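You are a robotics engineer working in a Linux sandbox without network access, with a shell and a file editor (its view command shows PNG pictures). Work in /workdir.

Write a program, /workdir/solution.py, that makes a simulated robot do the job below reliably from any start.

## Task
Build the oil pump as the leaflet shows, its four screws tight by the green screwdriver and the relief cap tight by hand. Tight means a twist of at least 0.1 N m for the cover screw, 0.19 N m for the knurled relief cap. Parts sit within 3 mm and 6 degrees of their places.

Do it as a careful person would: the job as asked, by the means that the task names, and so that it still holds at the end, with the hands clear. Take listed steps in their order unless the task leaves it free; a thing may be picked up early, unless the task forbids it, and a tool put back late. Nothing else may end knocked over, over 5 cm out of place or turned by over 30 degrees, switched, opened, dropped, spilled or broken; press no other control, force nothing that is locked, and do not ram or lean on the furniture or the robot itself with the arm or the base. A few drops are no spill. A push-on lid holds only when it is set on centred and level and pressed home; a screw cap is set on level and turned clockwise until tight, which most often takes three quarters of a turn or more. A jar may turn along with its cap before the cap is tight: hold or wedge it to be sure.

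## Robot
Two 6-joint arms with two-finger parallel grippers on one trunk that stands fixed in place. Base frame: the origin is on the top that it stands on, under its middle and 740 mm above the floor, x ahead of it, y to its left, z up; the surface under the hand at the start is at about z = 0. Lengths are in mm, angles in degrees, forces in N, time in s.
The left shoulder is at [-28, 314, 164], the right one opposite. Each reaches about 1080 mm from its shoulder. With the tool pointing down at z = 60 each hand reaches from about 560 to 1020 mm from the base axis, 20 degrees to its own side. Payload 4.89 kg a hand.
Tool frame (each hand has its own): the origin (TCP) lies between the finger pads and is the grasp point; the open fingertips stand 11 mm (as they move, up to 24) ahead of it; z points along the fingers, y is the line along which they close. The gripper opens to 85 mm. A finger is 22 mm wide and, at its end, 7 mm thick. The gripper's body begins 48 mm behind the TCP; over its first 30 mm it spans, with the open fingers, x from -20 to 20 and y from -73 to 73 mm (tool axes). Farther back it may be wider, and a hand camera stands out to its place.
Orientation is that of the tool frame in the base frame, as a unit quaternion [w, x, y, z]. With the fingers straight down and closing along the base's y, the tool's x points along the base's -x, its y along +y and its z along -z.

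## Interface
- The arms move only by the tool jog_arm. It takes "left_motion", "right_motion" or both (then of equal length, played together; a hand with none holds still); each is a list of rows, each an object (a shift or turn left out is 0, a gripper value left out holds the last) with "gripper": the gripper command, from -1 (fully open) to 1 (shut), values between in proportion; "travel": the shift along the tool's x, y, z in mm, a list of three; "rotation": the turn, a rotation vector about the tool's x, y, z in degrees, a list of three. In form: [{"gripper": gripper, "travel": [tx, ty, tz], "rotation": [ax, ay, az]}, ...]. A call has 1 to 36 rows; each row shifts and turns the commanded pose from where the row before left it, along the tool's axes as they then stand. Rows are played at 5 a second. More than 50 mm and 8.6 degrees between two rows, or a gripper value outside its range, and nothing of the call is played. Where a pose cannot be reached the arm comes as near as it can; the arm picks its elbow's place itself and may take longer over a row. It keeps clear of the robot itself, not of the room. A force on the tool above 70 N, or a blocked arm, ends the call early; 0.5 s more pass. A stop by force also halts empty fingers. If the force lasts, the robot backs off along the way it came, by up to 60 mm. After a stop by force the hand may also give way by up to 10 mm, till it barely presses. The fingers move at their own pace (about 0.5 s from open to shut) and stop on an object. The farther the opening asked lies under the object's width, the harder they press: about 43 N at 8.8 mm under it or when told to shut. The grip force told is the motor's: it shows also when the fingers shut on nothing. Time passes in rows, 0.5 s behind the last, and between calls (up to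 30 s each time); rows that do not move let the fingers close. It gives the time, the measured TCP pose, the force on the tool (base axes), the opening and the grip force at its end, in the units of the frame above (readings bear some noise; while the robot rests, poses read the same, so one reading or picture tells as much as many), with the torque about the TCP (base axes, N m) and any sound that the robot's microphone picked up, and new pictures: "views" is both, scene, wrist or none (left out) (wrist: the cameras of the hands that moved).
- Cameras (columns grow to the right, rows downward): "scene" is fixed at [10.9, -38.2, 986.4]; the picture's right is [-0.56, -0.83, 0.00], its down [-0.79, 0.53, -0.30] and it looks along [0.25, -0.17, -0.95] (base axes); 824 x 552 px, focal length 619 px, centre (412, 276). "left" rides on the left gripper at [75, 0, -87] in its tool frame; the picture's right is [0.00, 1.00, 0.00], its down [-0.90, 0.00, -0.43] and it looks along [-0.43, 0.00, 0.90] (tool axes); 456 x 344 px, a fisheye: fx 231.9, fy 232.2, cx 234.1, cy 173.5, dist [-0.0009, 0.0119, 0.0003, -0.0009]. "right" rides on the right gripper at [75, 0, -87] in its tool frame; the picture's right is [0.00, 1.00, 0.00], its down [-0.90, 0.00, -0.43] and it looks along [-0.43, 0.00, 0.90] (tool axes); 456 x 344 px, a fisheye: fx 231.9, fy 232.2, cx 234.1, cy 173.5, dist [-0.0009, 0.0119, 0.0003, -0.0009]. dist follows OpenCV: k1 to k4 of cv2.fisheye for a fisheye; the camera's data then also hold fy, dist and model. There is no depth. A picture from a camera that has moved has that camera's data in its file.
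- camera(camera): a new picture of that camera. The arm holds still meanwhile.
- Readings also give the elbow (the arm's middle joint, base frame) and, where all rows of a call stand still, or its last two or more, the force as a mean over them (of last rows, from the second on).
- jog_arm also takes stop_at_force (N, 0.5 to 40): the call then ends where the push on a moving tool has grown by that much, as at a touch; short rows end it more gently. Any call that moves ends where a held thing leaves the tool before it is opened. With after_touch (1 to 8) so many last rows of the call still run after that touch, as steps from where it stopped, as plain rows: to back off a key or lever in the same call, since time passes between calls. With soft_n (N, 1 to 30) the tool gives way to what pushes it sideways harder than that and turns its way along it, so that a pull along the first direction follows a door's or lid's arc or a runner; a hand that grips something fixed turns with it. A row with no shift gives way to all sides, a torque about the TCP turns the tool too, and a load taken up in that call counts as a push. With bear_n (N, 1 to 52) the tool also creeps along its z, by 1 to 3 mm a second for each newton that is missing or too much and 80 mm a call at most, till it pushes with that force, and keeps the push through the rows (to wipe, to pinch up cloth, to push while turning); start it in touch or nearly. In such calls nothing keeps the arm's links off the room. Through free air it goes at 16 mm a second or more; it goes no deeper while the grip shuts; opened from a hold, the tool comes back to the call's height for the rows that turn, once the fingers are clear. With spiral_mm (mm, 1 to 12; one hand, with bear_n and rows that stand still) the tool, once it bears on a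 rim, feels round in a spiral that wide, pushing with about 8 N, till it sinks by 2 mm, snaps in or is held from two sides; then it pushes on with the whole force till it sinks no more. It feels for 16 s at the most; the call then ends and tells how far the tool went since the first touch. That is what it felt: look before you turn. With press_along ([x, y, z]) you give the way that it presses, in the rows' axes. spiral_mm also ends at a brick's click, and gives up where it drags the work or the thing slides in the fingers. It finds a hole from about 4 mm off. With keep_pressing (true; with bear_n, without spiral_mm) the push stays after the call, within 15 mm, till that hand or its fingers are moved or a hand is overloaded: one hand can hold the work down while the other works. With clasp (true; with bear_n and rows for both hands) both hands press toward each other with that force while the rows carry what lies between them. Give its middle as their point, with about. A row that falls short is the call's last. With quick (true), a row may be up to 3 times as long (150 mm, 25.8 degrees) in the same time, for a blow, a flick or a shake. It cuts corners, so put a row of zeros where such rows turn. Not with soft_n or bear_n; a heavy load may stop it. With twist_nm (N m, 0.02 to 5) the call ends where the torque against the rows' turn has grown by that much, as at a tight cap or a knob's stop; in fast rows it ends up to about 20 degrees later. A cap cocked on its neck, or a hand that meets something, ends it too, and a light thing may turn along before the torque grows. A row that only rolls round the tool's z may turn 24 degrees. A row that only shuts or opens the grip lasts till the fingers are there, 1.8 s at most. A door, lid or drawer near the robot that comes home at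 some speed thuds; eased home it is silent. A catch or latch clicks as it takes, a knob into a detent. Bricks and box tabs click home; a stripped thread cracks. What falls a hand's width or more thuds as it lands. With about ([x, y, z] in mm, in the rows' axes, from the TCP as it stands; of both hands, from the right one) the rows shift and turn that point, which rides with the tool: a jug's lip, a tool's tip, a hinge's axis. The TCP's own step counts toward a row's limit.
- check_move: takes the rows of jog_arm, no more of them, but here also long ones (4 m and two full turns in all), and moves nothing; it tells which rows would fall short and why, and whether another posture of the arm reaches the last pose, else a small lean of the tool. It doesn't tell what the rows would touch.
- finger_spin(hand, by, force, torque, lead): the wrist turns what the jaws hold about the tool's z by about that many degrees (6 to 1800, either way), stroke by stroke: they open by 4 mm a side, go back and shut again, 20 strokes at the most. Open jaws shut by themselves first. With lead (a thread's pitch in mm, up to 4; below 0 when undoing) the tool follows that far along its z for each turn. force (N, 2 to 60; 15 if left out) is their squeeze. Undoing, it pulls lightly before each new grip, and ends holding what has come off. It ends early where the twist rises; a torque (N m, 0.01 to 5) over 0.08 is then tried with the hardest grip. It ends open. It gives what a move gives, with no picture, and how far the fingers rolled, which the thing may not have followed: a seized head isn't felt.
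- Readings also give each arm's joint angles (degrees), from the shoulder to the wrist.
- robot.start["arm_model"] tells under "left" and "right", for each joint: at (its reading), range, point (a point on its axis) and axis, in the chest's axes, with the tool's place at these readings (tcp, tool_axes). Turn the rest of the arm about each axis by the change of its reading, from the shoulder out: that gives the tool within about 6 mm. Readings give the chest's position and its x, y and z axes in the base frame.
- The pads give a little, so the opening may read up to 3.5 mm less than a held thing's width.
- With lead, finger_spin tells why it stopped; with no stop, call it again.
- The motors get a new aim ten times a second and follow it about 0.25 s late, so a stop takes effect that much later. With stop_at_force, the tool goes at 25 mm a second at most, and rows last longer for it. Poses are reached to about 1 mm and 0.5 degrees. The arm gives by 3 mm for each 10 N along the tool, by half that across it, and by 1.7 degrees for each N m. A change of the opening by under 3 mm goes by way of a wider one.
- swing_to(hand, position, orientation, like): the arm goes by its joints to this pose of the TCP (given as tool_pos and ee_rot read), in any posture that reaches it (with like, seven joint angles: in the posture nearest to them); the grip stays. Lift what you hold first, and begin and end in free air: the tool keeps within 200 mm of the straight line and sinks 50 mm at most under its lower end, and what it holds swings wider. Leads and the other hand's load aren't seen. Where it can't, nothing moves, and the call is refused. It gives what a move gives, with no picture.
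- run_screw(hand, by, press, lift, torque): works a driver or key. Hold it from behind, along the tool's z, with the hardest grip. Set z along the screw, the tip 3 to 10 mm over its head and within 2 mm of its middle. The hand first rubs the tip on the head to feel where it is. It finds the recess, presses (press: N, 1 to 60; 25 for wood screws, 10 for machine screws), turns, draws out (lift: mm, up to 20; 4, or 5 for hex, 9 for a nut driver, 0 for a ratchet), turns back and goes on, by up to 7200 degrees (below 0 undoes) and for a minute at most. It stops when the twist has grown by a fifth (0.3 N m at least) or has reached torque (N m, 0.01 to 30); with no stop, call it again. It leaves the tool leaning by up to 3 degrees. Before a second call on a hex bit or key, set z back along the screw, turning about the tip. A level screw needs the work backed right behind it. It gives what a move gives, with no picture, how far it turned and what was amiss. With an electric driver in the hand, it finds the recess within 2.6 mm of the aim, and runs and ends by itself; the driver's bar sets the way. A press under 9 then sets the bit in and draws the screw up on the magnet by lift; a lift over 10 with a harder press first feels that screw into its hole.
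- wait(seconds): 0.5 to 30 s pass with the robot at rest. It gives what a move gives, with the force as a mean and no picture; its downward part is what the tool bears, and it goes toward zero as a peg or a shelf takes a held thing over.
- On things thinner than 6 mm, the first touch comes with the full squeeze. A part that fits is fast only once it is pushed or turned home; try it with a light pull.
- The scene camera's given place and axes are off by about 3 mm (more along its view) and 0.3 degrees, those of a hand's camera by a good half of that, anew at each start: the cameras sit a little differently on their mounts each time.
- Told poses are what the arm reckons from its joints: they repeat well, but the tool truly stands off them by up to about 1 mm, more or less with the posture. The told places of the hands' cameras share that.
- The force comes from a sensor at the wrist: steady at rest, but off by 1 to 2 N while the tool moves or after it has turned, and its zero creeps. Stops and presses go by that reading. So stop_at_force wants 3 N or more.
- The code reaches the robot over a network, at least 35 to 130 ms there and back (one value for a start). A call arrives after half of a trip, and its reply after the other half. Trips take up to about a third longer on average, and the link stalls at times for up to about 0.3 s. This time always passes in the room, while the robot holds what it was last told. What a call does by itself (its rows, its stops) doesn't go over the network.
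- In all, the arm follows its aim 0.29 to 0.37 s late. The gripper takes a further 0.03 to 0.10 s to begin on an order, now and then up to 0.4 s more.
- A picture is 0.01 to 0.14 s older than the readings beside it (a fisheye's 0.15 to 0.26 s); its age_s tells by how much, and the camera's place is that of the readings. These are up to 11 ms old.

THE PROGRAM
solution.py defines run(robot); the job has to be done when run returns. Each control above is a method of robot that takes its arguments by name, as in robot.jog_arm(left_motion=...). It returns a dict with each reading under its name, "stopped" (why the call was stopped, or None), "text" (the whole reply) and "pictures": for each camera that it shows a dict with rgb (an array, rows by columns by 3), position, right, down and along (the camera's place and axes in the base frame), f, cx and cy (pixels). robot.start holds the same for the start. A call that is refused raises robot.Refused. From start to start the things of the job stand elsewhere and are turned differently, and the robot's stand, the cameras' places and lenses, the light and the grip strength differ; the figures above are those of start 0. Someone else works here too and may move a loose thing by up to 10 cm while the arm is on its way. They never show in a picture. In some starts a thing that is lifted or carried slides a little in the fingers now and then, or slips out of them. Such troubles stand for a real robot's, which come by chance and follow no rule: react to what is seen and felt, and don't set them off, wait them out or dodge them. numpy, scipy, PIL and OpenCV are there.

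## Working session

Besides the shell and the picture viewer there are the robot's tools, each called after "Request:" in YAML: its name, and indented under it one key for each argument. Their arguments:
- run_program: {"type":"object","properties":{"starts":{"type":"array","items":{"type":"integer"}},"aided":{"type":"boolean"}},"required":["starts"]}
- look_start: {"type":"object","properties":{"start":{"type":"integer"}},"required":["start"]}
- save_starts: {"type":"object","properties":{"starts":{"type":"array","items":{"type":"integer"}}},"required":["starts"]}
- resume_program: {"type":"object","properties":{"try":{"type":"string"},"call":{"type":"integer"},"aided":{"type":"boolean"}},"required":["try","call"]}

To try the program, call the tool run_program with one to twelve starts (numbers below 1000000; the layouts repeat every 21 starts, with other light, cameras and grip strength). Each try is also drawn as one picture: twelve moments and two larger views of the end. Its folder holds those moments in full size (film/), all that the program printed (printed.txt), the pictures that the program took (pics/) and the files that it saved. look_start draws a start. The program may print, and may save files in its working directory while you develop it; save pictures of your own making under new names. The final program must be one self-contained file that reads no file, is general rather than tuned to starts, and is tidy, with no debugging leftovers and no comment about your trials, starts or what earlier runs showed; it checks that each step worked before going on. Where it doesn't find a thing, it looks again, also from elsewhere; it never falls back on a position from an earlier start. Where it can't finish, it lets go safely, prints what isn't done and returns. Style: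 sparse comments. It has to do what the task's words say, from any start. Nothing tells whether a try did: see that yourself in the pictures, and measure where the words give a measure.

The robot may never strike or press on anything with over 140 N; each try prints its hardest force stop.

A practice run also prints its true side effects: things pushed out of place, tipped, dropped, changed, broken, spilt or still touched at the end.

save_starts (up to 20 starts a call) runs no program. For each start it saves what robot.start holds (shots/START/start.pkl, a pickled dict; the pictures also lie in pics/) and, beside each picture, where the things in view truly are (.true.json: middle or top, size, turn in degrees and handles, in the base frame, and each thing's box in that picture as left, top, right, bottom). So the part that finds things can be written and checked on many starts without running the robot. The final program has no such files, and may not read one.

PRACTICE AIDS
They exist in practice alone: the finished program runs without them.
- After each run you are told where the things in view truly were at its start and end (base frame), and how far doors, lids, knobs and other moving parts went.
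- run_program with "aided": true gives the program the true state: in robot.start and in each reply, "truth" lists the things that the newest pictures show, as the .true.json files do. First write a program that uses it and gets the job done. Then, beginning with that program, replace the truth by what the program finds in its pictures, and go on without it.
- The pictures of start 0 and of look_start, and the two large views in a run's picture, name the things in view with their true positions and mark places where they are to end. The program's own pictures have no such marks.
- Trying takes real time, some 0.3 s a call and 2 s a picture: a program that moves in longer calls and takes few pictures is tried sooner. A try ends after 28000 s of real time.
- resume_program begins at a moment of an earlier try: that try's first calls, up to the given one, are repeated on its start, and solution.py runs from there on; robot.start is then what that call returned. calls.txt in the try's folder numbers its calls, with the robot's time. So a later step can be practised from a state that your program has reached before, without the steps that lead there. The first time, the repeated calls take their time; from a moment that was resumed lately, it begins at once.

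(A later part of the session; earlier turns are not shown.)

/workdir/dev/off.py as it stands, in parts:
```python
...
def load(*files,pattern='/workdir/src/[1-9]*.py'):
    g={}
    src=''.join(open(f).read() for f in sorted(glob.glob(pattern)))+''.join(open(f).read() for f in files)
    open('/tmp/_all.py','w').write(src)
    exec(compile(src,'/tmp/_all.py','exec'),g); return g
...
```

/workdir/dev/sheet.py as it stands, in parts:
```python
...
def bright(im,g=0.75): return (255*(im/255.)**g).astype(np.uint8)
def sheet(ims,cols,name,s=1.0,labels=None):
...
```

```bash
cd /workdir; cat src/40_robot.py src/45_grasp.py
```

```text
# ---------------------------------------------------------------- moving

STAGE_WALL, STAGE_BACK, STAGE_LEAFLET = -391.0, 450.0, 218.0
PARKS = {
    "left": [(-10, -15, 105, 90, 90, 0), (-50, -15, 105, 90, 90, 0), (-10, -25, 75, 50, 90, 0)],
    "right": [(pan, lift, bend, lift + bend, 90, 0) for lift, bend in ((-22, 95), (-20, 55), (0, 35))
              for pan in range(-150, 151, 15)],
}


class Rig:
    """The robot in its room: what stands where, and collision-free motion."""

    def __init__(self, robot):
        self.robot = robot
        self.read(robot.start)
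        self.aim = {h: self.tool(h) for h in HANDS}
        self.opening = dict.fromkeys(HANDS, 85.0)
        self.load = dict.fromkeys(HANDS)
        self.things = [Thing("trunk", pose())]
        self.station = None
        self.ceiling = 125.0
        self.mount = {h: pose() for h in HANDS}
        self.random = np.random.default_rng(0)

    def read(self, reply):
        self.now = reply
        return reply

    def tool(self, hand):
        w, x, y, z = self.now[hand + "_ee_rot"]
        return pose(self.now[hand + "_tool_pos"], Rotation.from_quat([x, y, z, w]).as_matrix())

    def q(self, hand):
        return np.delete(np.array(self.now[hand + "_joint angles"], float), 2)

    def gap(self, hand):
        return self.now[hand + "_finger_gap"]

    def force(self, hand):
        return np.array(self.now[hand + "_wrist_force"], float)

    def torque(self, hand):
        return np.array(self.now[hand + "_ft_torque"], float)

    def hand_balls(self, hand, gap=None, load=True):
        """The gripper and its load; load is a (thing, pose in the tool) pair, or True for the present one."""
        balls = gripper_balls(self.gap(hand) if gap is None else gap)
        load = self.load[hand] if load is True else load
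        if load:
            skin = carry(load[1], load[0].skin(10))
            balls = np.vstack([balls, np.c_[skin, np.zeros((len(skin), 2))]])
        return balls

    def room_distance(self, points, skip=(), reach=110.0):
        p = carry(inv(self.station), points)
        leaflet = np.maximum((STAGE_LEAFLET - p[..., 0]) * 0.892 + p[..., 2] * 0.452, p[..., 2] - 270)
        d = np.minimum(np.minimum(p[..., 2], leaflet), np.minimum(p[..., 1] - STAGE_WALL, STAGE_BACK - p[..., 0]))
        held = [load[0] for load in self.load.values() if load]
        for thing in self.things:
            if thing not in skip and thing not in held:
                local = carry(inv(thing.T), points)
                near = ((local > thing.low - reach) & (local < thing.high + reach)).all(-1)
                d[near] = np.minimum(d[near], thing.distance(points[near]))
        return d

    def clearance(self, hand, q, balls, skip=(), other="now"):
        """Spare room (mm) per posture. other: the other arm's joints, "now", or None for its foot alone."""
        q = np.atleast_2d(q)
        spare = np.full(len(q), -99.0)
        valid = np.flatnonzero(np.isfinite(q).all(1))
        for part in np.array_split(valid, len(valid) // 300 + 1) if len(valid) else ():
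            T, capsules = links(hand, q[part])
            grip = balls[:, :3] @ T[:, :3, :3].transpose(0, 2, 1) + T[:, None, :3, 3]
            arm, radii = link_balls(capsules)
            worst = [(self.room_distance(grip, skip, 65) - balls[:, 3] - balls[:, 4]).min(1),
                     (self.room_distance(arm, skip, 90) - radii - 4).min(1),
                     (capsule_distance(grip, capsules[:4] + capsules[5:6]) - balls[:, 3] - 9).min(1),
                     (capsule_distance(arm[:, -12:], capsules[:4]) - radii[-12:] - 9).min(1)]
            points = np.concatenate([grip, arm], 1)
            sizes = np.r_[balls[:, 3], radii]
            mate = OTHER[hand]
            mate_T, mate_links = links(mate, self.q(mate) if other is None or isinstance(other, str) else other)
            if other is None:
                mate_links = mate_links[:2]
            else:
                held = self.hand_balls(mate)
                spots = carry(mate_T[0], held[:, :3])
                for row, index in [np.nonzero(norm(points - mate_T[0, :3, 3]) < 280)]:
                    if len(row):
                        d = np.full(points.shape[:2], 99.0)
                        d[row, index] = (cdist(points[row, index], spots) - held[:, 3]).min(1) - sizes[index]
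                        worst.append(d.min(1) - 30)
            worst.append((capsule_distance(points, mate_links) - sizes - (10 if other is None else 20)).min(1))
            spare[part] = np.min(worst, 0)
        return spare

    def route(self, hand, goal, margin=14.0, tries=400):
        """Joint-space waypoints to goal, or None."""
        start, balls = self.q(hand), self.hand_balls(hand)
        ends = links(hand, [start, goal])[0][:, :3, 3]
        ends_spare = self.clearance(hand, [start, goal], balls)

        def free(a, b):
            q = np.linspace(a, b, int(np.abs((b - a) * [1, 1, 1, 0.6, 0.6, 0.4]).max() / 1.2) + 2)
            away = norm(links(hand, q)[0][:, None, :3, 3] - ends)
            need = np.minimum(margin, (np.minimum(ends_spare, margin) - 1.5 + 0.06 * away).min(1))
            return all((self.clearance(hand, q[k], balls) >= need[k]).all()
                       for k in (slice(None, None, 7), slice(None)))

        if free(start, goal):
            return [start, goal]
        trees = [[(start, None)], [(goal, None)]]
        for attempt in range(tries):
            side = attempt % 2
            spread = min(0.25 + attempt / 60, 2.0)
            mix = self.random.random()
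            q = start + mix * (goal - start) + spread * self.random.normal(0, [25, 14, 18, 22, 14, 40])
            if attempt < 12:
                base = links(hand, (start, goal)[side])[0][0]
                q = joints(hand, shift(z=45 * (attempt // 2 + 1)) @ base)[0]
            q = np.clip(q, JOINT_LOW, JOINT_HIGH)
            if self.clearance(hand, q, balls)[0] < min(margin, ends_spare.min() + 3):
                continue
            joined = []
            for tree in trees:
                near = sorted(tree, key=lambda node: norm((node[0] - q) * [1, 1, 1, 0.5, 0.5, 0.3]))[:2]
                parent = next((node for node in near if free(node[0], q)), None)
                if parent:
                    tree.append((q, parent))
                    joined.append(tree[-1])
            if len(joined) == 2:
                halves = []
                for node in joined:
                    halves.append([])
                    while node:
                        halves[-1].append(node[0])
                        node = node[1]
                path = halves[0][::-1] + halves[1][1:]
                short = [path[0]]
                while len(path) > 1:
                    k = next(k for k in range(len(path) - 1, 0, -1) if k == 1 or free(path[0], path[k]))
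                    path = path[k:]
                    short.append(path[0])
                return short
        return None

    def play(self, hand, poses, opening=None, **options):
        """Runs through tool poses, a row each."""
        if opening is not None:
            self.opening[hand] = float(np.clip(opening, 0, 85))
        rows, at = [], self.aim[hand]
        for T in poses:
            start, whole = at, inv(at) @ T
            n = int(max(norm(whole[:3, 3]) / 48, norm(rotvec(whole)) / 8.3)) + 1
            for to in (between(start, T, (i + 1) / n) for i in range(n)):
                step, at = inv(at) @ to, to
                rows.append({"gripper": 1 - self.opening[hand] / 42.5,
                             "travel": step[:3, 3].tolist(), "rotation": rotvec(step).tolist()})
        for i in range(0, len(rows), 36):
            reply = self.read(self.robot.jog_arm(**{hand + "_motion": rows[i:i + 36]}, **options))
            if reply["stopped"]:
                break
        now = self.tool(hand)
        if reply["stopped"]:
            at = now
        elif "bear_n" in options:
            at = now @ pose(np.array(options.get("press_along", Z)) * 0.3 * options["bear_n"])
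        else:
            miss = inv(at) @ now
            at = between(at, now, 1.0 if norm(miss[:3, 3]) > 3 or norm(rotvec(miss)) > 2 else 0.25)
        self.aim[hand] = at
        return reply

    def line(self, hand, T, step=40.0, **options):
        A = self.aim[hand]
        n = int(max(norm(T[:3, 3] - A[:3, 3]) / step, norm(rotvec(inv(A) @ T)) / 7)) + 1
        return self.play(hand, [between(A, T, (i + 1) / n) for i in range(n)], **options)

    def set_opening(self, hand, opening):
        return self.play(hand, [self.aim[hand]] * 2, opening)

    def follow(self, hand, path):
        for a, b in zip(path, path[1:]):
            T = links(hand, np.linspace(a, b, 101))[0]
            turns = Rotation.from_matrix(T[:-1, :3, :3].transpose(0, 2, 1) @ T[1:, :3, :3]).magnitude()
            effort = np.maximum(norm(np.diff(T[:, :3, 3], axis=0)) / 36, np.degrees(turns) / 7.2)
            total = np.r_[0, np.cumsum(effort)]
            marks = np.interp(np.linspace(0, total[-1], int(total[-1]) + 2)[1:], total, np.linspace(0, 1, 101))
            reply = self.play(hand, links(hand, a + marks[:, None] * (b - a))[0])
            if reply["stopped"]:
                raise Setback("stopped on the way: " + reply["stopped"])
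            miss = inv(self.tool(hand)) @ T[-1]
            if norm(miss[:3, 3]) > 8 or norm(rotvec(miss)) > 4:
                raise Setback("the arm fell short")

    def park_for(self, hand, postures, balls, skip=()):
        """Postures of the other arm that leave room for these postures of hand, the nearest first."""
        mate = OTHER[hand]
        parks = np.array(PARKS[mate], float)
        parks = parks[self.clearance(mate, parks, self.hand_balls(mate), other=None) > 15]
        alone = np.minimum(self.clearance(hand, postures, balls, skip, None), 25) - 0.5
        for park in [self.q(mate)] + sorted(parks, key=lambda q: norm((q - self.q(mate))[:3])):
            if (self.clearance(hand, postures, balls, skip, park) >= alone).all():
                yield park

    def go(self, hand, T, then=(), skip=()):
        """Moves through free air to T; the other arm makes way for it and for the poses that follow."""
        postures = joints(hand, np.array([T, *then]))
        if not np.isfinite(postures).all():
            raise Setback("out of reach")
        mate = OTHER[hand]
        for park in itertools.islice(self.park_for(hand, postures, self.hand_balls(hand), skip), 4):
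            if norm(park - self.q(mate)) > 1:
                path = self.route(mate, park, tries=120)
                if path is None:
                    self.park(hand)
                    path = self.route(mate, park)
                if path is None:
                    continue
                self.follow(mate, path)
            path = self.route(hand, postures[0], tries=250)
            if path is not None:
                return self.follow(hand, path)
        raise Setback("no free way")

    def park(self, hand):
        parks = np.array(PARKS[hand], float)
        parks = parks[self.clearance(hand, parks, self.hand_balls(hand)) > 15]
        for q in sorted(parks, key=lambda q: norm((q - self.q(hand))[:3]))[:3]:
            path = self.route(hand, q, tries=150)
            if path is not None:
                return self.follow(hand, path)


# ---------------------------------------------------------------- grasps

# Width at the grip, lowest height of the fingertips, and highest point worth gripping.
GRIPS = {
    "dowel": (8, 22, 37), "housing": (58, 4, 14), "drive": (12, 46, 62), "idler": (12, 35, 47),
    "cover": (58, 3, 9), "bush": (26, 13.5, 17), "screw": (11, 32, 38), "piston": (14, 12, 18),
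    "spring": (13, 14, 22), "cap": (32, 16, 32),
}
PLATES = ("housing", "cover")


def grip_pose(kind, pitch):
    """The tool in the part's frame, leaning by pitch about the closing line."""
    width, lowest, highest = GRIPS[kind]
    s, c = abs(np.sin(np.radians(pitch))), abs(np.cos(np.radians(pitch)))
    anchor = min(lowest + 6 * c + 11 * s, highest)
    G = shift(z=anchor) @ turn(Y, pitch) @ DOWN @ shift(z=6 - fingertip(width))
    return turn(Z, 90) @ G if kind in PLATES else G


def spins(kind):
    return [turn(Z, a) for a in range(0, 360, 180 if kind in PLATES else 15)]


def spare_room(rig, hand, poses, checks):
    """Least clearance of each pose over checks of (offset in the tool, lift, balls, things to skip)."""
    poses = np.array(poses)
    spare = np.full(len(poses), 99.0)
    for back, lift, balls, skip in checks:
        alive = np.flatnonzero(spare > 0)
        if len(alive):
            q = joints(hand, shift(z=lift) @ poses[alive] @ shift(z=-back))
            travel = np.nan_to_num(np.minimum(q - JOINT_LOW, JOINT_HIGH - q) * [1, 1, 3, 1, 1, 0.5]).min(1) - 2
            spare[alive] = np.min([spare[alive], travel, rig.clearance(hand, q, balls, skip, None)], 0)
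    return spare
```

```bash
cd /workdir; cat src/50_view.py src/55_look.py dev/exp.py dev/off.py
```

```text
# ---------------------------------------------------------------- pictures

class View:
    """A picture with its camera's pose, and which of its pixels the robot leaves free."""

    def __init__(self, rig, picture, hand=None):
        self.hand = hand
        self.told = pose(picture["position"], np.column_stack([picture[k] for k in ("right", "down", "along")]))
        self.T = self.told @ rig.mount.get(hand, pose())
        self.focal = np.array([picture["f"], picture.get("fy", picture["f"])])
        self.centre = np.array([picture["cx"], picture["cy"]])
        self.dist = picture.get("dist")
        self.colour = np.log(cv2.GaussianBlur(picture["rgb"].astype(np.float32), (0, 0), 0.6) + 6)
        self.shape = self.colour.shape[:2]
        self.free = norm(self.pixels() - self.centre) < (1.02 * self.focal[0] if hand else 1e3)
        for side in HANDS:
            T, capsules = links(side, rig.q(side))
            balls = gripper_balls(rig.gap(side))
            if side == hand:
                balls = balls[balls[:, 2] > -90]
            arm = [[*p, r, 0] for a, b, r in capsules for p in np.linspace(a[0], b[0], int(norm(b - a)[0] / 25) + 2)]
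            balls[:, :3] = carry(T[0], balls[:, :3])
            self.free &= ~self.cover_balls(np.vstack([balls, arm]), 3.0)

    @property
    def eye(self):
        return self.T[:3, 3]

    def pixels(self):
        return np.moveaxis(np.indices(self.shape, np.float32)[::-1], 0, -1)

    def project(self, points, T=None):
        T = self.T if T is None else T
        p = (points - T[:3, 3]) @ T[:3, :3]
        r = np.hypot(p[..., 0], p[..., 1]) + 1e-9
        off_axis = np.minimum(np.arctan2(r, p[..., 2]), 1.5)
        if self.dist is None:
            spread = np.tan(off_axis)
        else:
            spread = off_axis * np.polyval([*self.dist[::-1], 1], off_axis ** 2)
        return self.centre + self.focal * p[..., :2] * (spread / r)[..., None]

    def sample(self, image, uv):
        flat = np.asarray(uv, np.float32).reshape(-1, 2)
        rows = np.resize(flat, (len(flat) // 1024 + 1, 1024, 2))
        values = cv2.remap(image, rows, None, cv2.INTER_LINEAR)
        return values.reshape(-1, *image.shape[2:])[:len(flat)].reshape(*uv.shape[:-1], *image.shape[2:])

    def cover_balls(self, balls, margin):
        mask = np.zeros(self.shape, np.uint8)
        to, radius = balls[:, :3] - self.eye, balls[:, 3] + margin
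        keep = (norm(to) > radius) & (angle(to, self.T[:3, 2]) < 100)
        to, half = unit(to[keep]), np.arcsin(radius[keep] / norm(to[keep]))[:, None, None]
        u = unit(np.cross(to, self.T[:3, 0] + 0.3 * self.T[:3, 1]))
        a = np.linspace(0, 2 * np.pi, 16, endpoint=False)[:, None]
        cone = np.cos(half) * to[:, None] + np.sin(half) * (np.cos(a) * u[:, None] + np.sin(a) * np.cross(to, u)[:, None])
        for outline in self.project(self.eye + cone):
            cv2.fillPoly(mask, [np.round(outline).astype(np.int32)], 1)
        return mask > 0


def lattice(low, high, step, z=0.0):
    x, y = (np.arange(a, b, step, dtype=float) for a, b in zip(low, high))
    return np.stack(np.broadcast_arrays(x[:, None], y, float(z)), -1)


def tints(colour):
    """Brightness, red against green, and green against blue, of log colours."""
    return colour @ np.array([[0.3, 1, 0], [0.5, -1, 1], [0.2, 0, -1]], np.float32)


def guess_station(views):
    """Where the red plate and the two racks stand on the green mat, and how plainly."""
    floor, stencil = lattice((0, -1100), (700, 600), 4, 10), lattice((-120, -340), (120.1, 280), 4, 3)
    plate, rack, rack2 = (Thing(k, pose()).distance(stencil) for k in ("base", "gear rack", "pin rack"))
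    fixed = np.minimum(plate, np.minimum(rack, rack2))
    ring = (plate < 0) & (Thing("base", pose()).distance(stencil + 15 * Z) > 4)
    band = (fixed > 4) & (fixed < 35)
    score = 0
    for view in views:
        tint = tints(view.colour)
        green = (tint[..., 2] * 0.3 - tint[..., 1])[view.free & (tint[..., 0] > 3)]
        mat = np.median(tint[view.free & (tint[..., 0] > 3)][green > np.percentile(green, 85)], 0)
        tint = tint - mat
        is_mat = (tint[..., 1] < 0.11) & (np.abs(tint[..., 2]) < 0.2)
        is_red = (tint[..., 1] > 0.55) & (tint[..., 2] < 0.25)
        uv = view.project(floor)
        for mask, weights in ((2 * is_mat - 1, band - 1.0 * (fixed < 0)), (is_red, 5.0 * ring - 2 * band)):
            seen = view.sample((mask * view.free).astype(np.float32), uv)
            score = score + cv2.matchTemplate(seen, weights.astype(np.float32), cv2.TM_CCORR)
    i, j = np.unravel_index(score.argmax(), score.shape)
    rival = np.where(norm(np.moveaxis(np.indices(score.shape), 0, -1) - [i, j]) > 15, score, 0).max()
    return shift(*(floor[i, j] - stencil[0, 0])[:2]), score[i, j] - rival


# ---------------------------------------------------------------- looking

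SIGHT = carry(turn(Y, 7), GAZE)
LOOK_TURNS = np.array([turn(Z, yaw) @ DOWN @ turn(Y, pitch) @ turn(X, lean) for yaw in range(0, 360, 30)
                       for pitch, lean in ((0, 0), (-15, 0), (15, 0), (-30, 0), (0, -25), (0, 25), (15, -40), (15, 40))])


def snap(rig, hand):
    rig.read(rig.robot.wait(seconds=0.5))
    return View(rig, rig.robot.camera(camera=hand)["pictures"][hand], hand)


def sees(view, point, reach):
    around = view.project(point + 14 * np.vstack([np.eye(3), -np.eye(3)]))
    to = view.eye - point
    return norm(to) < reach and angle(to, Z) < 52 and view.sample(view.free.astype(np.float32), around).min() > 0.9


def novelty(directions, known):
    """By how many degrees each direction differs from the nearest known one."""
    return angle(directions[:, None], np.array([-Z, *known])).min(1)


def look(rig, point, distance, known=(), hands=HANDS):
    """A picture of point from a side that is not yet known, or None."""
    tools = LOOK_TURNS.copy()
    backs = -tools[:, :3, :3] @ SIGHT
    tools[:, :3, 3] = point + distance * backs - tools[:, :3, :3] @ CAMERA
    sight = point + np.linspace(0.2, 0.85, 9)[:, None] * distance * backs[:, None]
    fresh = novelty(backs, known)
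    usable = (fresh > 17) & (rig.room_distance(sight).min(1) > 8) & (tools[:, 2, 3] > rig.ceiling)
    options = []
    for rank, hand in enumerate(hands):
        q = joints(hand, tools)
        good = usable & (spare_room(rig, hand, tools, [(0, 0, rig.hand_balls(hand), ())]) > 8)
        for i in np.flatnonzero(good):
            capsules = links(hand, q[i])[1] + links(OTHER[hand], rig.q(OTHER[hand]))[1][:2]
            if capsule_distance(sight[i][None], capsules).min() > 15:
                travel = norm((q[i] - rig.q(hand)) * [1, 1, 1, 0.5, 0.5, 0.3])
                slant = abs(angle(backs[i], Z) - 28)
                options.append((min(fresh[i], 45) - 0.08 * travel - 0.6 * slant - 22 * rank, hand, tools[i]))
    for _, hand, T in sorted(options, key=lambda option: -option[0])[:3]:
        try:
            if rig.load[hand] is None and rig.opening[hand] < 85:
                rig.go(hand, T)
                if rig.clearance(hand, rig.q(hand), gripper_balls(85))[0] > 5:
                    rig.set_opening(hand, 85)
            else:
                rig.go(hand, T)
            return snap(rig, hand)
        except Setback:
            continue
    return None


def look_round(rig, point, distance, count, views=(), hands=HANDS):
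    """Adds to views until count of them show point from different sides."""
    views, known = list(views), []
    for view in views:
        if sees(view, point, 1.45 * distance) and novelty((view.eye - point)[None], known)[0] > 22:
            known.append(view.eye - point)
    while len(known) < count:
        view = look(rig, point, distance, known, hands) or look(rig, point, 1.35 * distance, known, hands)
        if view is None:
            break
        views.append(view)
        known.append(view.eye - point)
    return views


def survey_views(rig):
    views = []
    for i, y in enumerate(np.linspace(-345, 290, 7)):
        for x in np.linspace(-190, 190, 4)[::1 - i % 2 * 2]:
            point = carry(rig.station, [x, y, 20])
            if min(norm((point - SHOULDER * m)[:2]) for m in MIRROR.values()) > 95 and norm(point[:2]) > 75:
                views = look_round(rig, point, 255, 3, views)
    return views

import pickle,time,sys
sys.path.insert(0,'/workdir/dev')
NAMES={'dowel pin':'dowel','gear housing':'housing','long-shafted drive gear':'drive','black idler gear':'idler','pump cover':'cover','bronze bush':'bush','relief piston':'piston','relief spring':'spring','cover screw':'screw','knurled relief cap':'cap','green cross screwdriver':'driver'}
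def truth_things(tr):
    out=[]
    for t in tr:
        if t['name'] not in NAMES: continue
        th=Thing(NAMES[t['name']],pose())
        if th.kind=='driver': R=turn(Z,t['yaw'])@turn(Y,-90)
        elif th.kind in('housing','cover'): R=turn(Z,t['yaw']+90)
        else: R=turn(Z,t['yaw'])@turn(Y,t['tilt'])
        th.T=pose(t['centre'])@R@shift(z=-th.length/2); th.raw=t; out.append(th)
    return out
def setup(robot,st=None):
    r=Rig(robot); th=truth_things(robot.start.get('truth',[]))
    if st is None:
        d=max((t for t in th if t.kind=='dowel'),key=lambda t:t.T[1,3]); st=d.T[:2,3]+[40,173]
    r.station=shift(*st)
    r.things+=th+[Thing(k,r.station) for k in('base','gear rack','pin rack','neighbour')]
    r.pics=[]
    return r
def pic(r,h,tag=''):
    o=r.robot.camera(camera=h);p=o['pictures'][h];p['tool']=r.tool(h) if h!='scene' else None;p['gap']=r.gap(h) if h!='scene' else 0;p['truth']=o.get('truth');p['tag']=tag;p['hand']=h
    p['q']={k:r.q(k) for k in HANDS};p['tools']={k:r.tool(k) for k in HANDS};p['gaps']={k:r.gap(k) for k in HANDS}
    r.pics.append(p);pickle.dump(r.pics,open('pics.pkl','wb'));return p
def say(r,h,tag=''):
    o=r.now;print(tag,'|',o['time'],o[h+'_tool_pos'],'F',o[h+'_wrist_force'],'M',o[h+'_ft_torque'],'gap',o[h+'_finger_gap'],o[h+'_gripper_force'],'|',o['stopped'],[l for l in o['text'].split('\n') if not l.startswith(('left','right','chest','time','stops so')) and l!=o['stopped']])
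def tell(p,kind):
    print('   truth',[(t['centre'],t['yaw'],t['tilt']) for t in p['truth'] if NAMES.get(t['name'])==kind])
def plan(r,h,th,goal,pitches=(0,),spare=16,lift=0,skip=(),want=None):
    w=GRIPS[th.kind][0];best=None
    for pitch in pitches:
        G=grip_pose(th.kind,pitch)
        P=[th.T@s@G for s in spins(th.kind)];Q=[goal@s@G for s in spins(th.kind)]
        a=spare_room(r,h,P,[(0,0,gripper_balls(w+spare),()),(0,0,gripper_balls(w),[th]),(60,0,gripper_balls(w+spare),()),(0,60,gripper_balls(w),[th])])
        b=spare_room(r,h,Q,[(0,lift,gripper_balls(w+8),[th,*skip]),(0,60,gripper_balls(w+8),[th])])
        if a.max()>1 and b.max()>0:
            ca=np.minimum(a,6)*10-np.nan_to_num(np.abs(joints(h,P)[:,5]-r.q(h)[5]))/10;i=ca.argmax()
            cb=np.minimum(b,6)*10-np.nan_to_num(np.abs(joints(h,Q)[:,5]-joints(h,P[i])[0,5]))/10
            if want is not None: cb=cb-np.array([abs(wrap(heading(q[:3,1])-want,180)) for q in Q])
            j=cb.argmax()
            print('plan',th.kind,pitch,a[i].round(1),b[j].round(1),round(heading(P[i][:3,0])),round(heading(Q[j][:3,0])))
            return P[i],Q[j],G,spins(th.kind)[i]
    raise Setback('no plan %s %s %s'%(th.kind,a.max(),b.max()))
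def take(r,h,th,goal,spare=16,squeeze=None,**k):
    P,Q,G,s=plan(r,h,th,goal,spare=spare,**k);w=GRIPS[th.kind][0]
    r.set_opening(h,w+spare)
    r.go(h,P@shift(z=-60),[P],[th]); pic(r,h,'pre')
    r.line(h,P,15); say(r,h,'at')
    r.set_opening(h,0 if squeeze is None else w-squeeze); say(r,h,'shut'); held=inv(r.tool(h))@th.T@s; held[1,3]=0
    r.line(h,shift(z=60)@P,15); say(r,h,'up'); r.load[h]=(th,held); tell(pic(r,h,'held'),th.kind)
    Q=Q.copy();Q[:3,3]+=goal[:3,3]-(Q@held)[:3,3]
    return Q,held
def where(r,h,held,tag,look=None):
    say(r,h,tag);print('     part at',(r.tool(h)@held)[:3,3].round(1))
    if look: tell(pic(r,h,tag),look)
def drop(r,h,th,goal):
    r.line(h,r.tool(h),2)
    r.set_opening(h,GRIPS[th.kind][0]+8); r.load[h]=None; th.T=goal
    r.line(h,shift(z=60)@r.tool(h),15); tell(pic(r,h,'done'),th.kind)
def seat(r,h,th,Q,held,start,depth,force=20,spiral=4):
    r.go(h,shift(z=start+35)@Q,[Q],r.things); r.line(h,shift(z=start+4)@Q,15); where(r,h,held,'above',th.kind)
    r.line(h,shift(z=-4)@Q,2,stop_at_force=6); where(r,h,held,'down',th.kind)
    dn=(-Z@r.tool(h)[:3,:3]).tolist()
    if r.tool(h)[2,3]-Q[2,3]>depth and spiral:
        r.play(h,[r.aim[h]]*3,bear_n=12,spiral_mm=spiral,press_along=dn); where(r,h,held,'spiral',th.kind)
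    if force: r.play(h,[r.aim[h]]*10,bear_n=force,press_along=dn); where(r,h,held,'bear',th.kind)

def anytake(r,th,goal,hands=HANDS,pitches=(0,12,-12,24,-24,36,-36),**k):
    for p in pitches:
        for h in hands:
            try: plan(r,h,th,goal,pitches=(p,),**{a:b for a,b in k.items() if a!='squeeze'})
            except Setback: continue
            print('--',th.kind,h,p); return (h,)+take(r,h,th,goal,pitches=(p,),**k)
    raise Setback('none')

_follow=Rig.follow
def _f(self,h,path):
    try: _follow(self,h,path)
    except Setback as e:
        print('FOLLOW',h,e,self.now['time'],[l for l in self.now['text'].split('\n') if 'row' in l],self.q(h),np.round(path[-1]),self.q(OTHER[h]));raise
Rig.follow=_f
import glob,json,pickle,sys
def load(*files,pattern='/workdir/src/[1-9]*.py'):
    g={}
    src=''.join(open(f).read() for f in sorted(glob.glob(pattern)))+''.join(open(f).read() for f in files)
    open('/tmp/_all.py','w').write(src)
    exec(compile(src,'/tmp/_all.py','exec'),g); return g
class Fake:
    def __init__(s,n):
        s.start=pickle.load(open(f'/workdir/shots/{n}/start.pkl','rb'))
        seen=[]
        for f in glob.glob(f'/workdir/shots/{n}/**/*.true.json',recursive=True):
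            t=json.load(open(f))
            for x in (t if isinstance(t,list) else t.get('things',t)):
                if not any(y['name']==x['name'] and y['centre']==x['centre'] for y in seen): seen.append(x)
        s.start['truth']=seen
```

```bash
cd /workdir; cat exps/collect.py exps/e1.py exps/e3.py dev/sheet.py dev/vis0.py; ls runs; ls -la runs/021_*/data.pkl runs/020_*/data.pkl
```

```text
def run(robot):
    r=Rig(robot); log=[]
    t0=time.time()
    V=[View(r,robot.start['pictures'][k],k if k!='scene' else None) for k in('right','left','scene')]
    r.station,m=guess_station(V); print(r.station[:2,3],m)
    r.things+=[Thing(k,r.station) for k in('base','gear rack','pin rack','neighbour')]
    tag=['']
    def snap_(rig,hand):
        rig.read(robot.wait(seconds=0.5)); o=robot.camera(camera=hand); p=o['pictures'][hand]
        log.append(dict(pic=p,hand=hand,now={k:v for k,v in rig.now.items() if k not in('pictures','truth')},truth=o['truth'],tag=tag[0]))
        return View(rig,p,hand)
    globals()['snap']=snap_; run.__globals__['snap']=snap_
    try:
        for h in HANDS:
            tag[0]='base '+h; look_round(r,carry(r.station,[0,0,28]),200,4,hands=[h])
        print('base',len(log),time.time()-t0,r.now['time'])
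        tag[0]='survey'; survey_views(r); print('survey',len(log),time.time()-t0,r.now['time'])
        seen={}
        for l in log:
            for t in l['truth']:
                for k in [k for k in seen if k[0]==t['name'] and (norm(np.array(k[1])-t['centre'])<6 or t['name'] not in('dowel pin','cover screw','bronze bush'))]: del seen[k]
                seen[t['name'],tuple(t['centre'])]=t
        th=truth_things(seen.values()); r.things+=th; r.ceiling=0
        for i,t in enumerate(sorted(th,key=lambda t:t.T[1,3])):
            tag[0]='near %d %s'%(i,t.kind); look_round(r,t.middle,165,2)
        print('near',len(log),time.time()-t0,r.now['time'])
    finally:
        pickle.dump(dict(log=log,station=r.station),open('data.pkl','wb'))
def run(robot):
    r=setup(robot); S=r.station
    of=lambda k:[t for t in r.things if t.kind==k]
    def do(th,goal,start,depth,force,spiral=4,off=(0,0),**k):
        goal=S@shift(*goal)
        h,Q,held=anytake(r,th,shift(*off)@goal,**k)
        seat(r,h,th,Q,held,start,depth,force=force,spiral=spiral); drop(r,h,th,goal)
    for th,y in zip(of('dowel'),(45,-45)): do(th,(0,y,16.5),12,6,0,lift=10)
    do(of('housing')[0],(0,0,28),30,6,0,lift=2,skip=of('dowel')+of('base'),spare=20)
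    do(of('drive')[0],(0,16,17.5),30,4,0,lift=2)
    do(of('idler')[0],(0,-16,17.5),30,4,0,lift=2)
    r.pics.clear();print('=======')
    do(of('cover')[0],(0,0,46),39,4,15,lift=2,skip=of('dowel')+of('housing'),spare=20)
    do(of('bush')[0],(0,16,46),39,4,20,lift=2)
    do(of('bush')[1],(0,-16,46),24,4,20,lift=2)
    for th,xy in zip(of('screw'),((20,43),(-20,43),(20,-43),(-20,-43))): do(th,(*xy,28),30,4,0,lift=2)
    do(of('piston')[0],(0,-92,41),12,4,0,lift=2)
    do(of('spring')[0],(0,-92,41),14,4,0,lift=2)
    do(of('cap')[0],(0,-92,45),20,14,5,lift=2)
from off import Fake
def built(r):
    S=r.station
    for k,xyz in [('dowel',(0,45,16.5)),('dowel',(0,-45,16.5)),('housing',(0,0,28)),('drive',(0,16,17.5)),('idler',(0,-16,17.5)),('cover',(0,0,46)),('bush',(0,16,47)),('bush',(0,-16,47))]+[('screw',(x,y,27)) for x in(20,-20) for y in(43,-43)]:
        r.things.append(Thing(k,S@shift(*xyz)))
def side(s,roll,flip,depth,width,lean=0):
    return shift(z=s)@turn(Z,roll)@turn(Y,90-lean)@DOWN@turn(Z,180*flip)@shift(z=depth-fingertip(width))
def run(robot):
    f=Fake(13); r0=setup(f)
    r=Rig(robot); r.station=S=r0.station; r.pics=[]; h='right'
    r.things=[t for t in r0.things if t.kind in('trunk','base','gear rack','pin rack','neighbour','piston','spring','cap','driver')]; built(r)
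    dr=[t for t in r.things if t.kind=='driver'][0]
    print(dr.T.round(2))
    dr.T=dr.T@shift(z=160)@turn(Y,3.5)@shift(z=-160)
    print(dr.T.round(2))
    roll=0 if dr.T[2,0]>0 else 180
    G1=side(160,roll,0,11,32); print((dr.T@G1).round(2))
    opts=[side(160,roll,fl,11,32) for fl in (0,1)]
    sp=spare_room(r,h,[dr.T@g for g in opts],[(0,0,gripper_balls(50),()),(60,0,gripper_balls(50),())]);print(sp)
    G1=opts[sp.argmax()]
    P=dr.T@G1
    r.set_opening(h,50); r.go(h,P@shift(z=-60),[P],[dr]); pic(r,h,'pre')
    r.line(h,P,15); say(r,h,'at'); r.set_opening(h,0); say(r,h,'shut')
    r.load[h]=(dr,inv(r.tool(h))@dr.T); r.line(h,shift(z=60)@P,15); say(r,h,'up'); tell(pic(r,h,'held'),'driver')
    t0=time.time()
    D=np.array([shift(x,y,z)@turn(Z,a)@turn(Y,b)@turn(Z,c)@shift(z=-130) for x in(330,430) for y in(-150,-50,50) for z in (300,380) for a in range(0,360,30) for b in(0,30,60,90) for c in range(0,360,45)])
    ck=lambda w,back:[(0,0,gripper_balls(w),[dr]),(back,0,gripper_balls(w),[dr])]
    s1=spare_room(r,'right',D@G1,ck(55,75)); D=D[s1>15]; print(len(D))
    G2s=[side(85,roll+a,fl,10,6) for a in(90,-90) for fl in(0,1)]
    G3s=[shift(z=166+fingertip(32))@turn(Z,roll+a)@DOWN for a in (0,180)]
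    s2=np.array([spare_room(r,'left',D@g,ck(40,75)) for g in G2s]);k=s2.max(0)>15;D=D[k];s2=s2[:,k]
    s3=np.array([spare_room(r,'right',D@g,ck(55,90)) for g in G3s]);print(len(D),(s3.max(0)>15).sum(),time.time()-t0)
    r.load[h]=None;res=[]
    for i in np.flatnonzero(s3.max(0)>15):
        for j in np.flatnonzero(s2[:,i]>15):
            ql=joints('left',D[i]@G2s[j])[0];k=s3[:,i].argmax()
            qr=joints('right',np.array([D[i]@G1,D[i]@G3s[k]]))
            c=r.clearance('right',qr,gripper_balls(55),[dr],ql).min()
            if c>5: res.append((np.abs(qr[0]-qr[1]).sum()+np.abs(qr[0]-r.q(h)).sum()*.5+np.abs(qr[:,4]-90).max()+abs(ql[4]-90)-3*min(c,25),i,j,k,c))
    res.sort();print(len(res),res[:3],time.time()-t0)
    _,i,j,k,c=res[0];D=D[i];G2=G2s[j];G3=G3s[k];print(D.round(2),joints('left',D@G2).round(),joints('right',np.array([D@G1,D@G3])).round())
    r.load[h]=(dr,inv(G1))
    def only(h,T):
        p=r.route(h,joints(h,T)[0]);r.follow(h,p)
    r.go(h,D@G1); r.set_opening('left',40); only('left',D@G2@shift(z=-75)); tell(pic(r,'left','pre'),'driver')
    r.line('left',D@G2,10); say(r,'left','at'); pic(r,'left','at'); say(r,h,'r')
    r.set_opening('left',0); say(r,'left','shut'); say(r,h,'r')
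    r.set_opening(h,55); r.load[h]=None; r.load['left']=(dr,inv(G2)); r.line(h,D@G1@shift(z=-75),15); tell(pic(r,h,'off'),'driver'); pic(r,'left','vice')
    only(h,D@G3@shift(z=-90)); pic(r,h,'rear')
    r.line(h,D@G3,10); say(r,h,'at'); r.set_opening(h,0); say(r,h,'shut'); say(r,'left','l')
    r.set_opening('left',40); r.load['left']=None; r.load[h]=(dr,inv(G3)); r.line('left',D@G2@shift(z=-75),15); tell(pic(r,h,'rear held'),'driver'); pic(r,'left','off')
    r.park('left')
    Q=S@shift(20,43,67.5+8)@turn(Z,0)@G3
    r.go(h,shift(z=40)@Q,[Q]); r.line(h,Q,10); say(r,h,'over'); tell(pic(r,h,'over'),'driver'); tell(r.pics[-1],'screw')
    pickle.dump((G1,G2,G3,D,dr.T),open('/workdir/v/drv.pkl','wb'))
import sys,pickle,numpy as np,cv2
from PIL import Image
def bright(im,g=0.75): return (255*(im/255.)**g).astype(np.uint8)
def sheet(ims,cols,name,s=1.0,labels=None):
    ims=[cv2.resize(np.ascontiguousarray(i),None,fx=s,fy=s,interpolation=cv2.INTER_CUBIC if s>1 else cv2.INTER_AREA) for i in ims]
    h=max(i.shape[0] for i in ims);w=max(i.shape[1] for i in ims)
    rows=(len(ims)+cols-1)//cols
    g=np.zeros((rows*h,cols*w,3),np.uint8)
    for k,i in enumerate(ims):
        if i.ndim==2:i=np.dstack([i]*3)
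        i=i.copy();cv2.putText(i,str(labels[k] if labels else k),(3,14),0,0.5,(255,255,0),1)
        g[k//cols*h:k//cols*h+i.shape[0],k%cols*w:k%cols*w+i.shape[1]]=i
    Image.fromarray(g).save('/workdir/v/'+name+'.png')
import numpy as np, cv2, pickle
def project(p,X):
    X=np.asarray(X,float)-p['position']
    x=X@p['right'];y=X@p['down'];z=X@p['along']
    if p.get('model')=='fisheye':
        r=np.hypot(x,y)+1e-9;th=np.arctan2(r,z);k=p['dist'];t2=th*th
        td=th*(1+t2*(k[0]+t2*(k[1]+t2*(k[2]+t2*k[3]))))
        return np.stack([p['cx']+p['f']*td*x/r,p['cy']+p['fy']*td*y/r],-1)
    return np.stack([p['cx']+p['f']*x/z,p['cy']+p['f']*y/z],-1)
def ortho(p,c,ex,ey,w,h,s):
    u=(np.arange(int(w*s))+.5)/s-w/2;v=(np.arange(int(h*s))+.5)/s-h/2
    X=np.asarray(c,float)+u[None,:,None]*np.asarray(ex)+v[:,None,None]*np.asarray(ey)
    uv=project(p,X).astype(np.float32)
    return cv2.remap(p['rgb'],uv[...,0],uv[...,1],cv2.INTER_CUBIC)
def rays(p,uv):
    uv=np.asarray(uv,float)
    x=(uv[...,0]-p['cx'])/p['f'];y=(uv[...,1]-p['cy'])/p.get('fy',p['f'])
    if p.get('model')=='fisheye':
        td=np.hypot(x,y)+1e-12;th=td.copy();k=p['dist']
        for _ in range(6):
            t2=th*th;th=td/(1+t2*(k[0]+t2*(k[1]+t2*(k[2]+t2*k[3]))))
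        s=np.sin(th)/td;x=x*s;y=y*s;z=np.cos(th)
    else:
        n=np.sqrt(x*x+y*y+1);x=x/n;y=y/n;z=1/n
    return x[...,None]*p['right']+y[...,None]*p['down']+z[...,None]*p['along']
def onplane(p,uv,z):
    d=rays(p,uv);return p['position']+d*((z-p['position'][2])/d[...,2])[...,None]
def tri(obs):
    A=np.zeros((3,3));b=np.zeros(3)
    for p,uv in obs:
        d=rays(p,uv);M=np.eye(3)-np.outer(d,d);A+=M;b+=M@p['position']
    X=np.linalg.solve(A,b)
    return X,[np.round(project(p,X)-uv,1) for p,uv in obs]
def grid(im,c,ex,ey,w,h,s,step=10):
    im=np.ascontiguousarray(im)
    cu=np.dot(c,ex);cv_=np.dot(c,ey)
    for a in np.arange(np.ceil((cu-w/2)/step)*step,cu+w/2,step):
        x=int(round((a-cu+w/2)*s-.5));im[::4,min(x,im.shape[1]-1)]=(0,255,255);cv2.putText(im,str(int(a)),(x+1,im.shape[0]-4),0,0.35,(255,255,0),1)
    for a in np.arange(np.ceil((cv_-h/2)/step)*step,cv_+h/2,step):
        y=int(round((a-cv_+h/2)*s-.5));im[min(y,im.shape[0]-1),::4]=(0,255,255);cv2.putText(im,str(int(a)),(1,y-1),0,0.35,(255,255,0),1)
    return im
002_start1
003_start0
004_start0
005_start0
006_start2
007_start10
008_start10
009_start8
010_start10
011_start10
012_start10
013_start13
014_start13
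015_start13
016_start13
017_start13
018_start13
019_start13
020_start0
020_start12
021_start0
021_start14
021_start16
021_start18
021_start19
021_start4
-rw-r--r-- 1 agent agent 10932692 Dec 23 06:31 runs/020_start0/data.pkl
-rw-r--r-- 1 agent agent 37079753 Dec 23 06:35 runs/020_start12/data.pkl
-rw-r--r-- 1 agent agent 31846236 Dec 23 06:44 runs/021_start0/data.pkl
-rw-r--r-- 1 agent agent 31375352 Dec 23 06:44 runs/021_start14/data.pkl
-rw-r--r-- 1 agent agent 33272200 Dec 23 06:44 runs/021_start16/data.pkl
-rw-r--r-- 1 agent agent 32801393 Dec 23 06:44 runs/021_start18/data.pkl
-rw-r--r-- 1 agent agent 31845859 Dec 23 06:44 runs/021_start19/data.pkl
-rw-r--r-- 1 agent agent 33751841 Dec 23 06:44 runs/021_start4/data.pkl
```

View /workdir/start0/pics/000_scene.png

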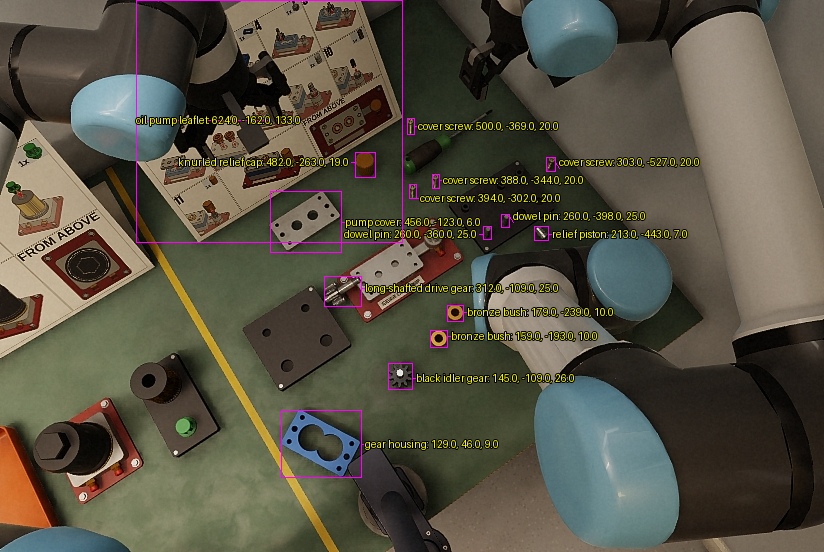

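```bash
cd /workdir; cat > dev/data.py <<'E'
import pickle,sys,numpy as np
sys.path.insert(0,'/workdir/dev')
from sheet import *
from off import *
SETS={12:'020_start12',0:'021_start0',4:'021_start4',14:'021_start14',16:'021_start16',18:'021_start18',19:'021_start19'}
def data(n): return pickle.load(open(f'/workdir/runs/{SETS[n]}/data.pkl','rb'))
class Still:
    def __init__(s,now): s.start=now
def views_of(g,d,sel=lambda l:True,mount=None):
    out=[]
    for l in d['log']:
        if not sel(l): continue
        r=g['Rig'](Still(l['now']))
        if mount: r.mount=mount
        v=g['View'](r,l['pic'],l['hand']); v.rgb=l['pic']['rgb']; v.tag=l['tag']; v.truth=l['truth']; v.now=l['now']; out.append(v)
    return out
E
python3 - <<'E'
import sys;sys.path.insert(0,'/workdir/dev')
from data import *
d=data(0)
L=d['log'];print(len(L),[l['tag'] for l in L])
sheet([bright(l['pic']['rgb']) for l in L[:8]],3,'a',1)
print(L[0]['truth'][0])
E
```

```text
67 ['base right', 'base right', 'base right', 'base right', 'base left', 'base left', 'base left', 'base left', 'survey', 'survey', 'survey', 'survey', 'survey', 'survey', 'survey', 'survey', 'survey', 'survey', 'survey', 'survey', 'survey', 'survey', 'survey', 'survey', 'survey', 'survey', 'survey', 'survey', 'survey', 'survey', 'survey', 'survey', 'survey', 'survey', 'survey', 'near 0 screw', 'near 0 screw', 'near 1 driver', 'near 1 driver', 'near 2 piston', 'near 2 piston', 'near 3 dowel', 'near 3 dowel', 'near 4 screw', 'near 4 screw', 'near 5 dowel', 'near 5 dowel', 'near 6 screw', 'near 6 screw', 'near 7 spring', 'near 7 spring', 'near 8 screw', 'near 8 screw', 'near 9 cap', 'near 9 cap', 'near 10 bush', 'near 10 bush', 'near 11 bush', 'near 11 bush', 'near 12 cover', 'near 12 cover', 'near 13 idler', 'near 13 idler', 'near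 14 drive', 'near 14 drive', 'near 15 housing', 'near 15 housing']
{'name': 'dowel pin', 'centre': [260.0, -360.0, 25.0], 'size': [8.0, 8.0, 41.0], 'yaw': -90.0, 'tilt': 0, 'foot_top_z': [4.0, 45.0]}
```

View /workdir/v/a.png

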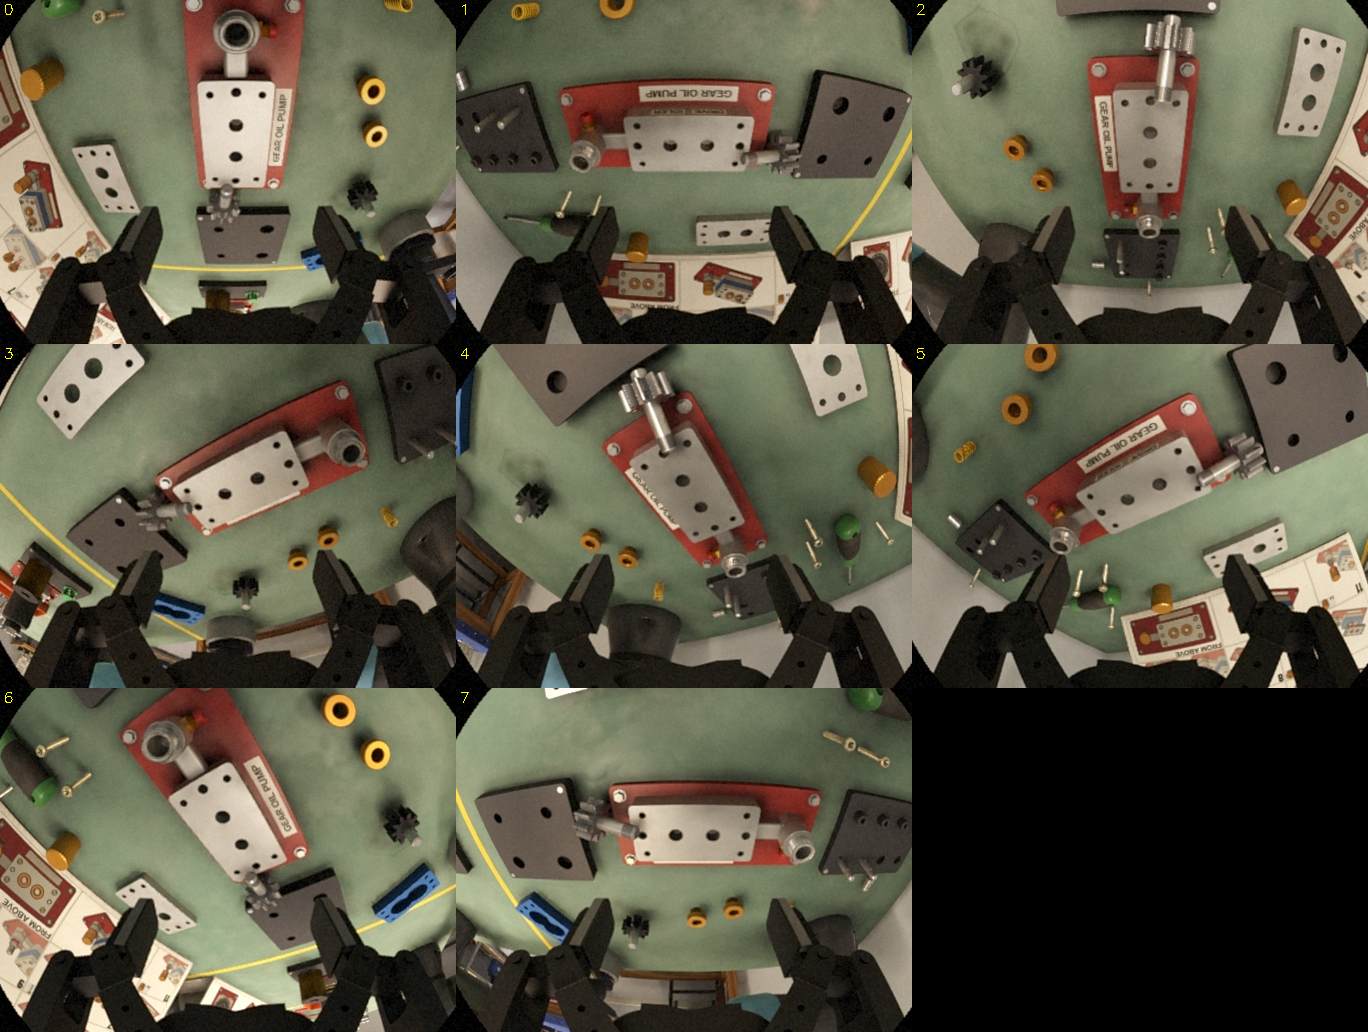

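```bash
cd /workdir; python3 - <<'E'
import sys;sys.path.insert(0,'/workdir/dev')
from data import *
ims=[];lab=[]
for n in (0,12,19):
  d=data(n)
  for l in d['log']:
    if l['tag'].startswith('near'):
        ims.append(bright(l['pic']['rgb'][100:196,186:282]));lab.append(l['tag'][5:])
print(len(ims))
sheet(ims,12,'a',1.35,lab)
E
```

```text
96
```

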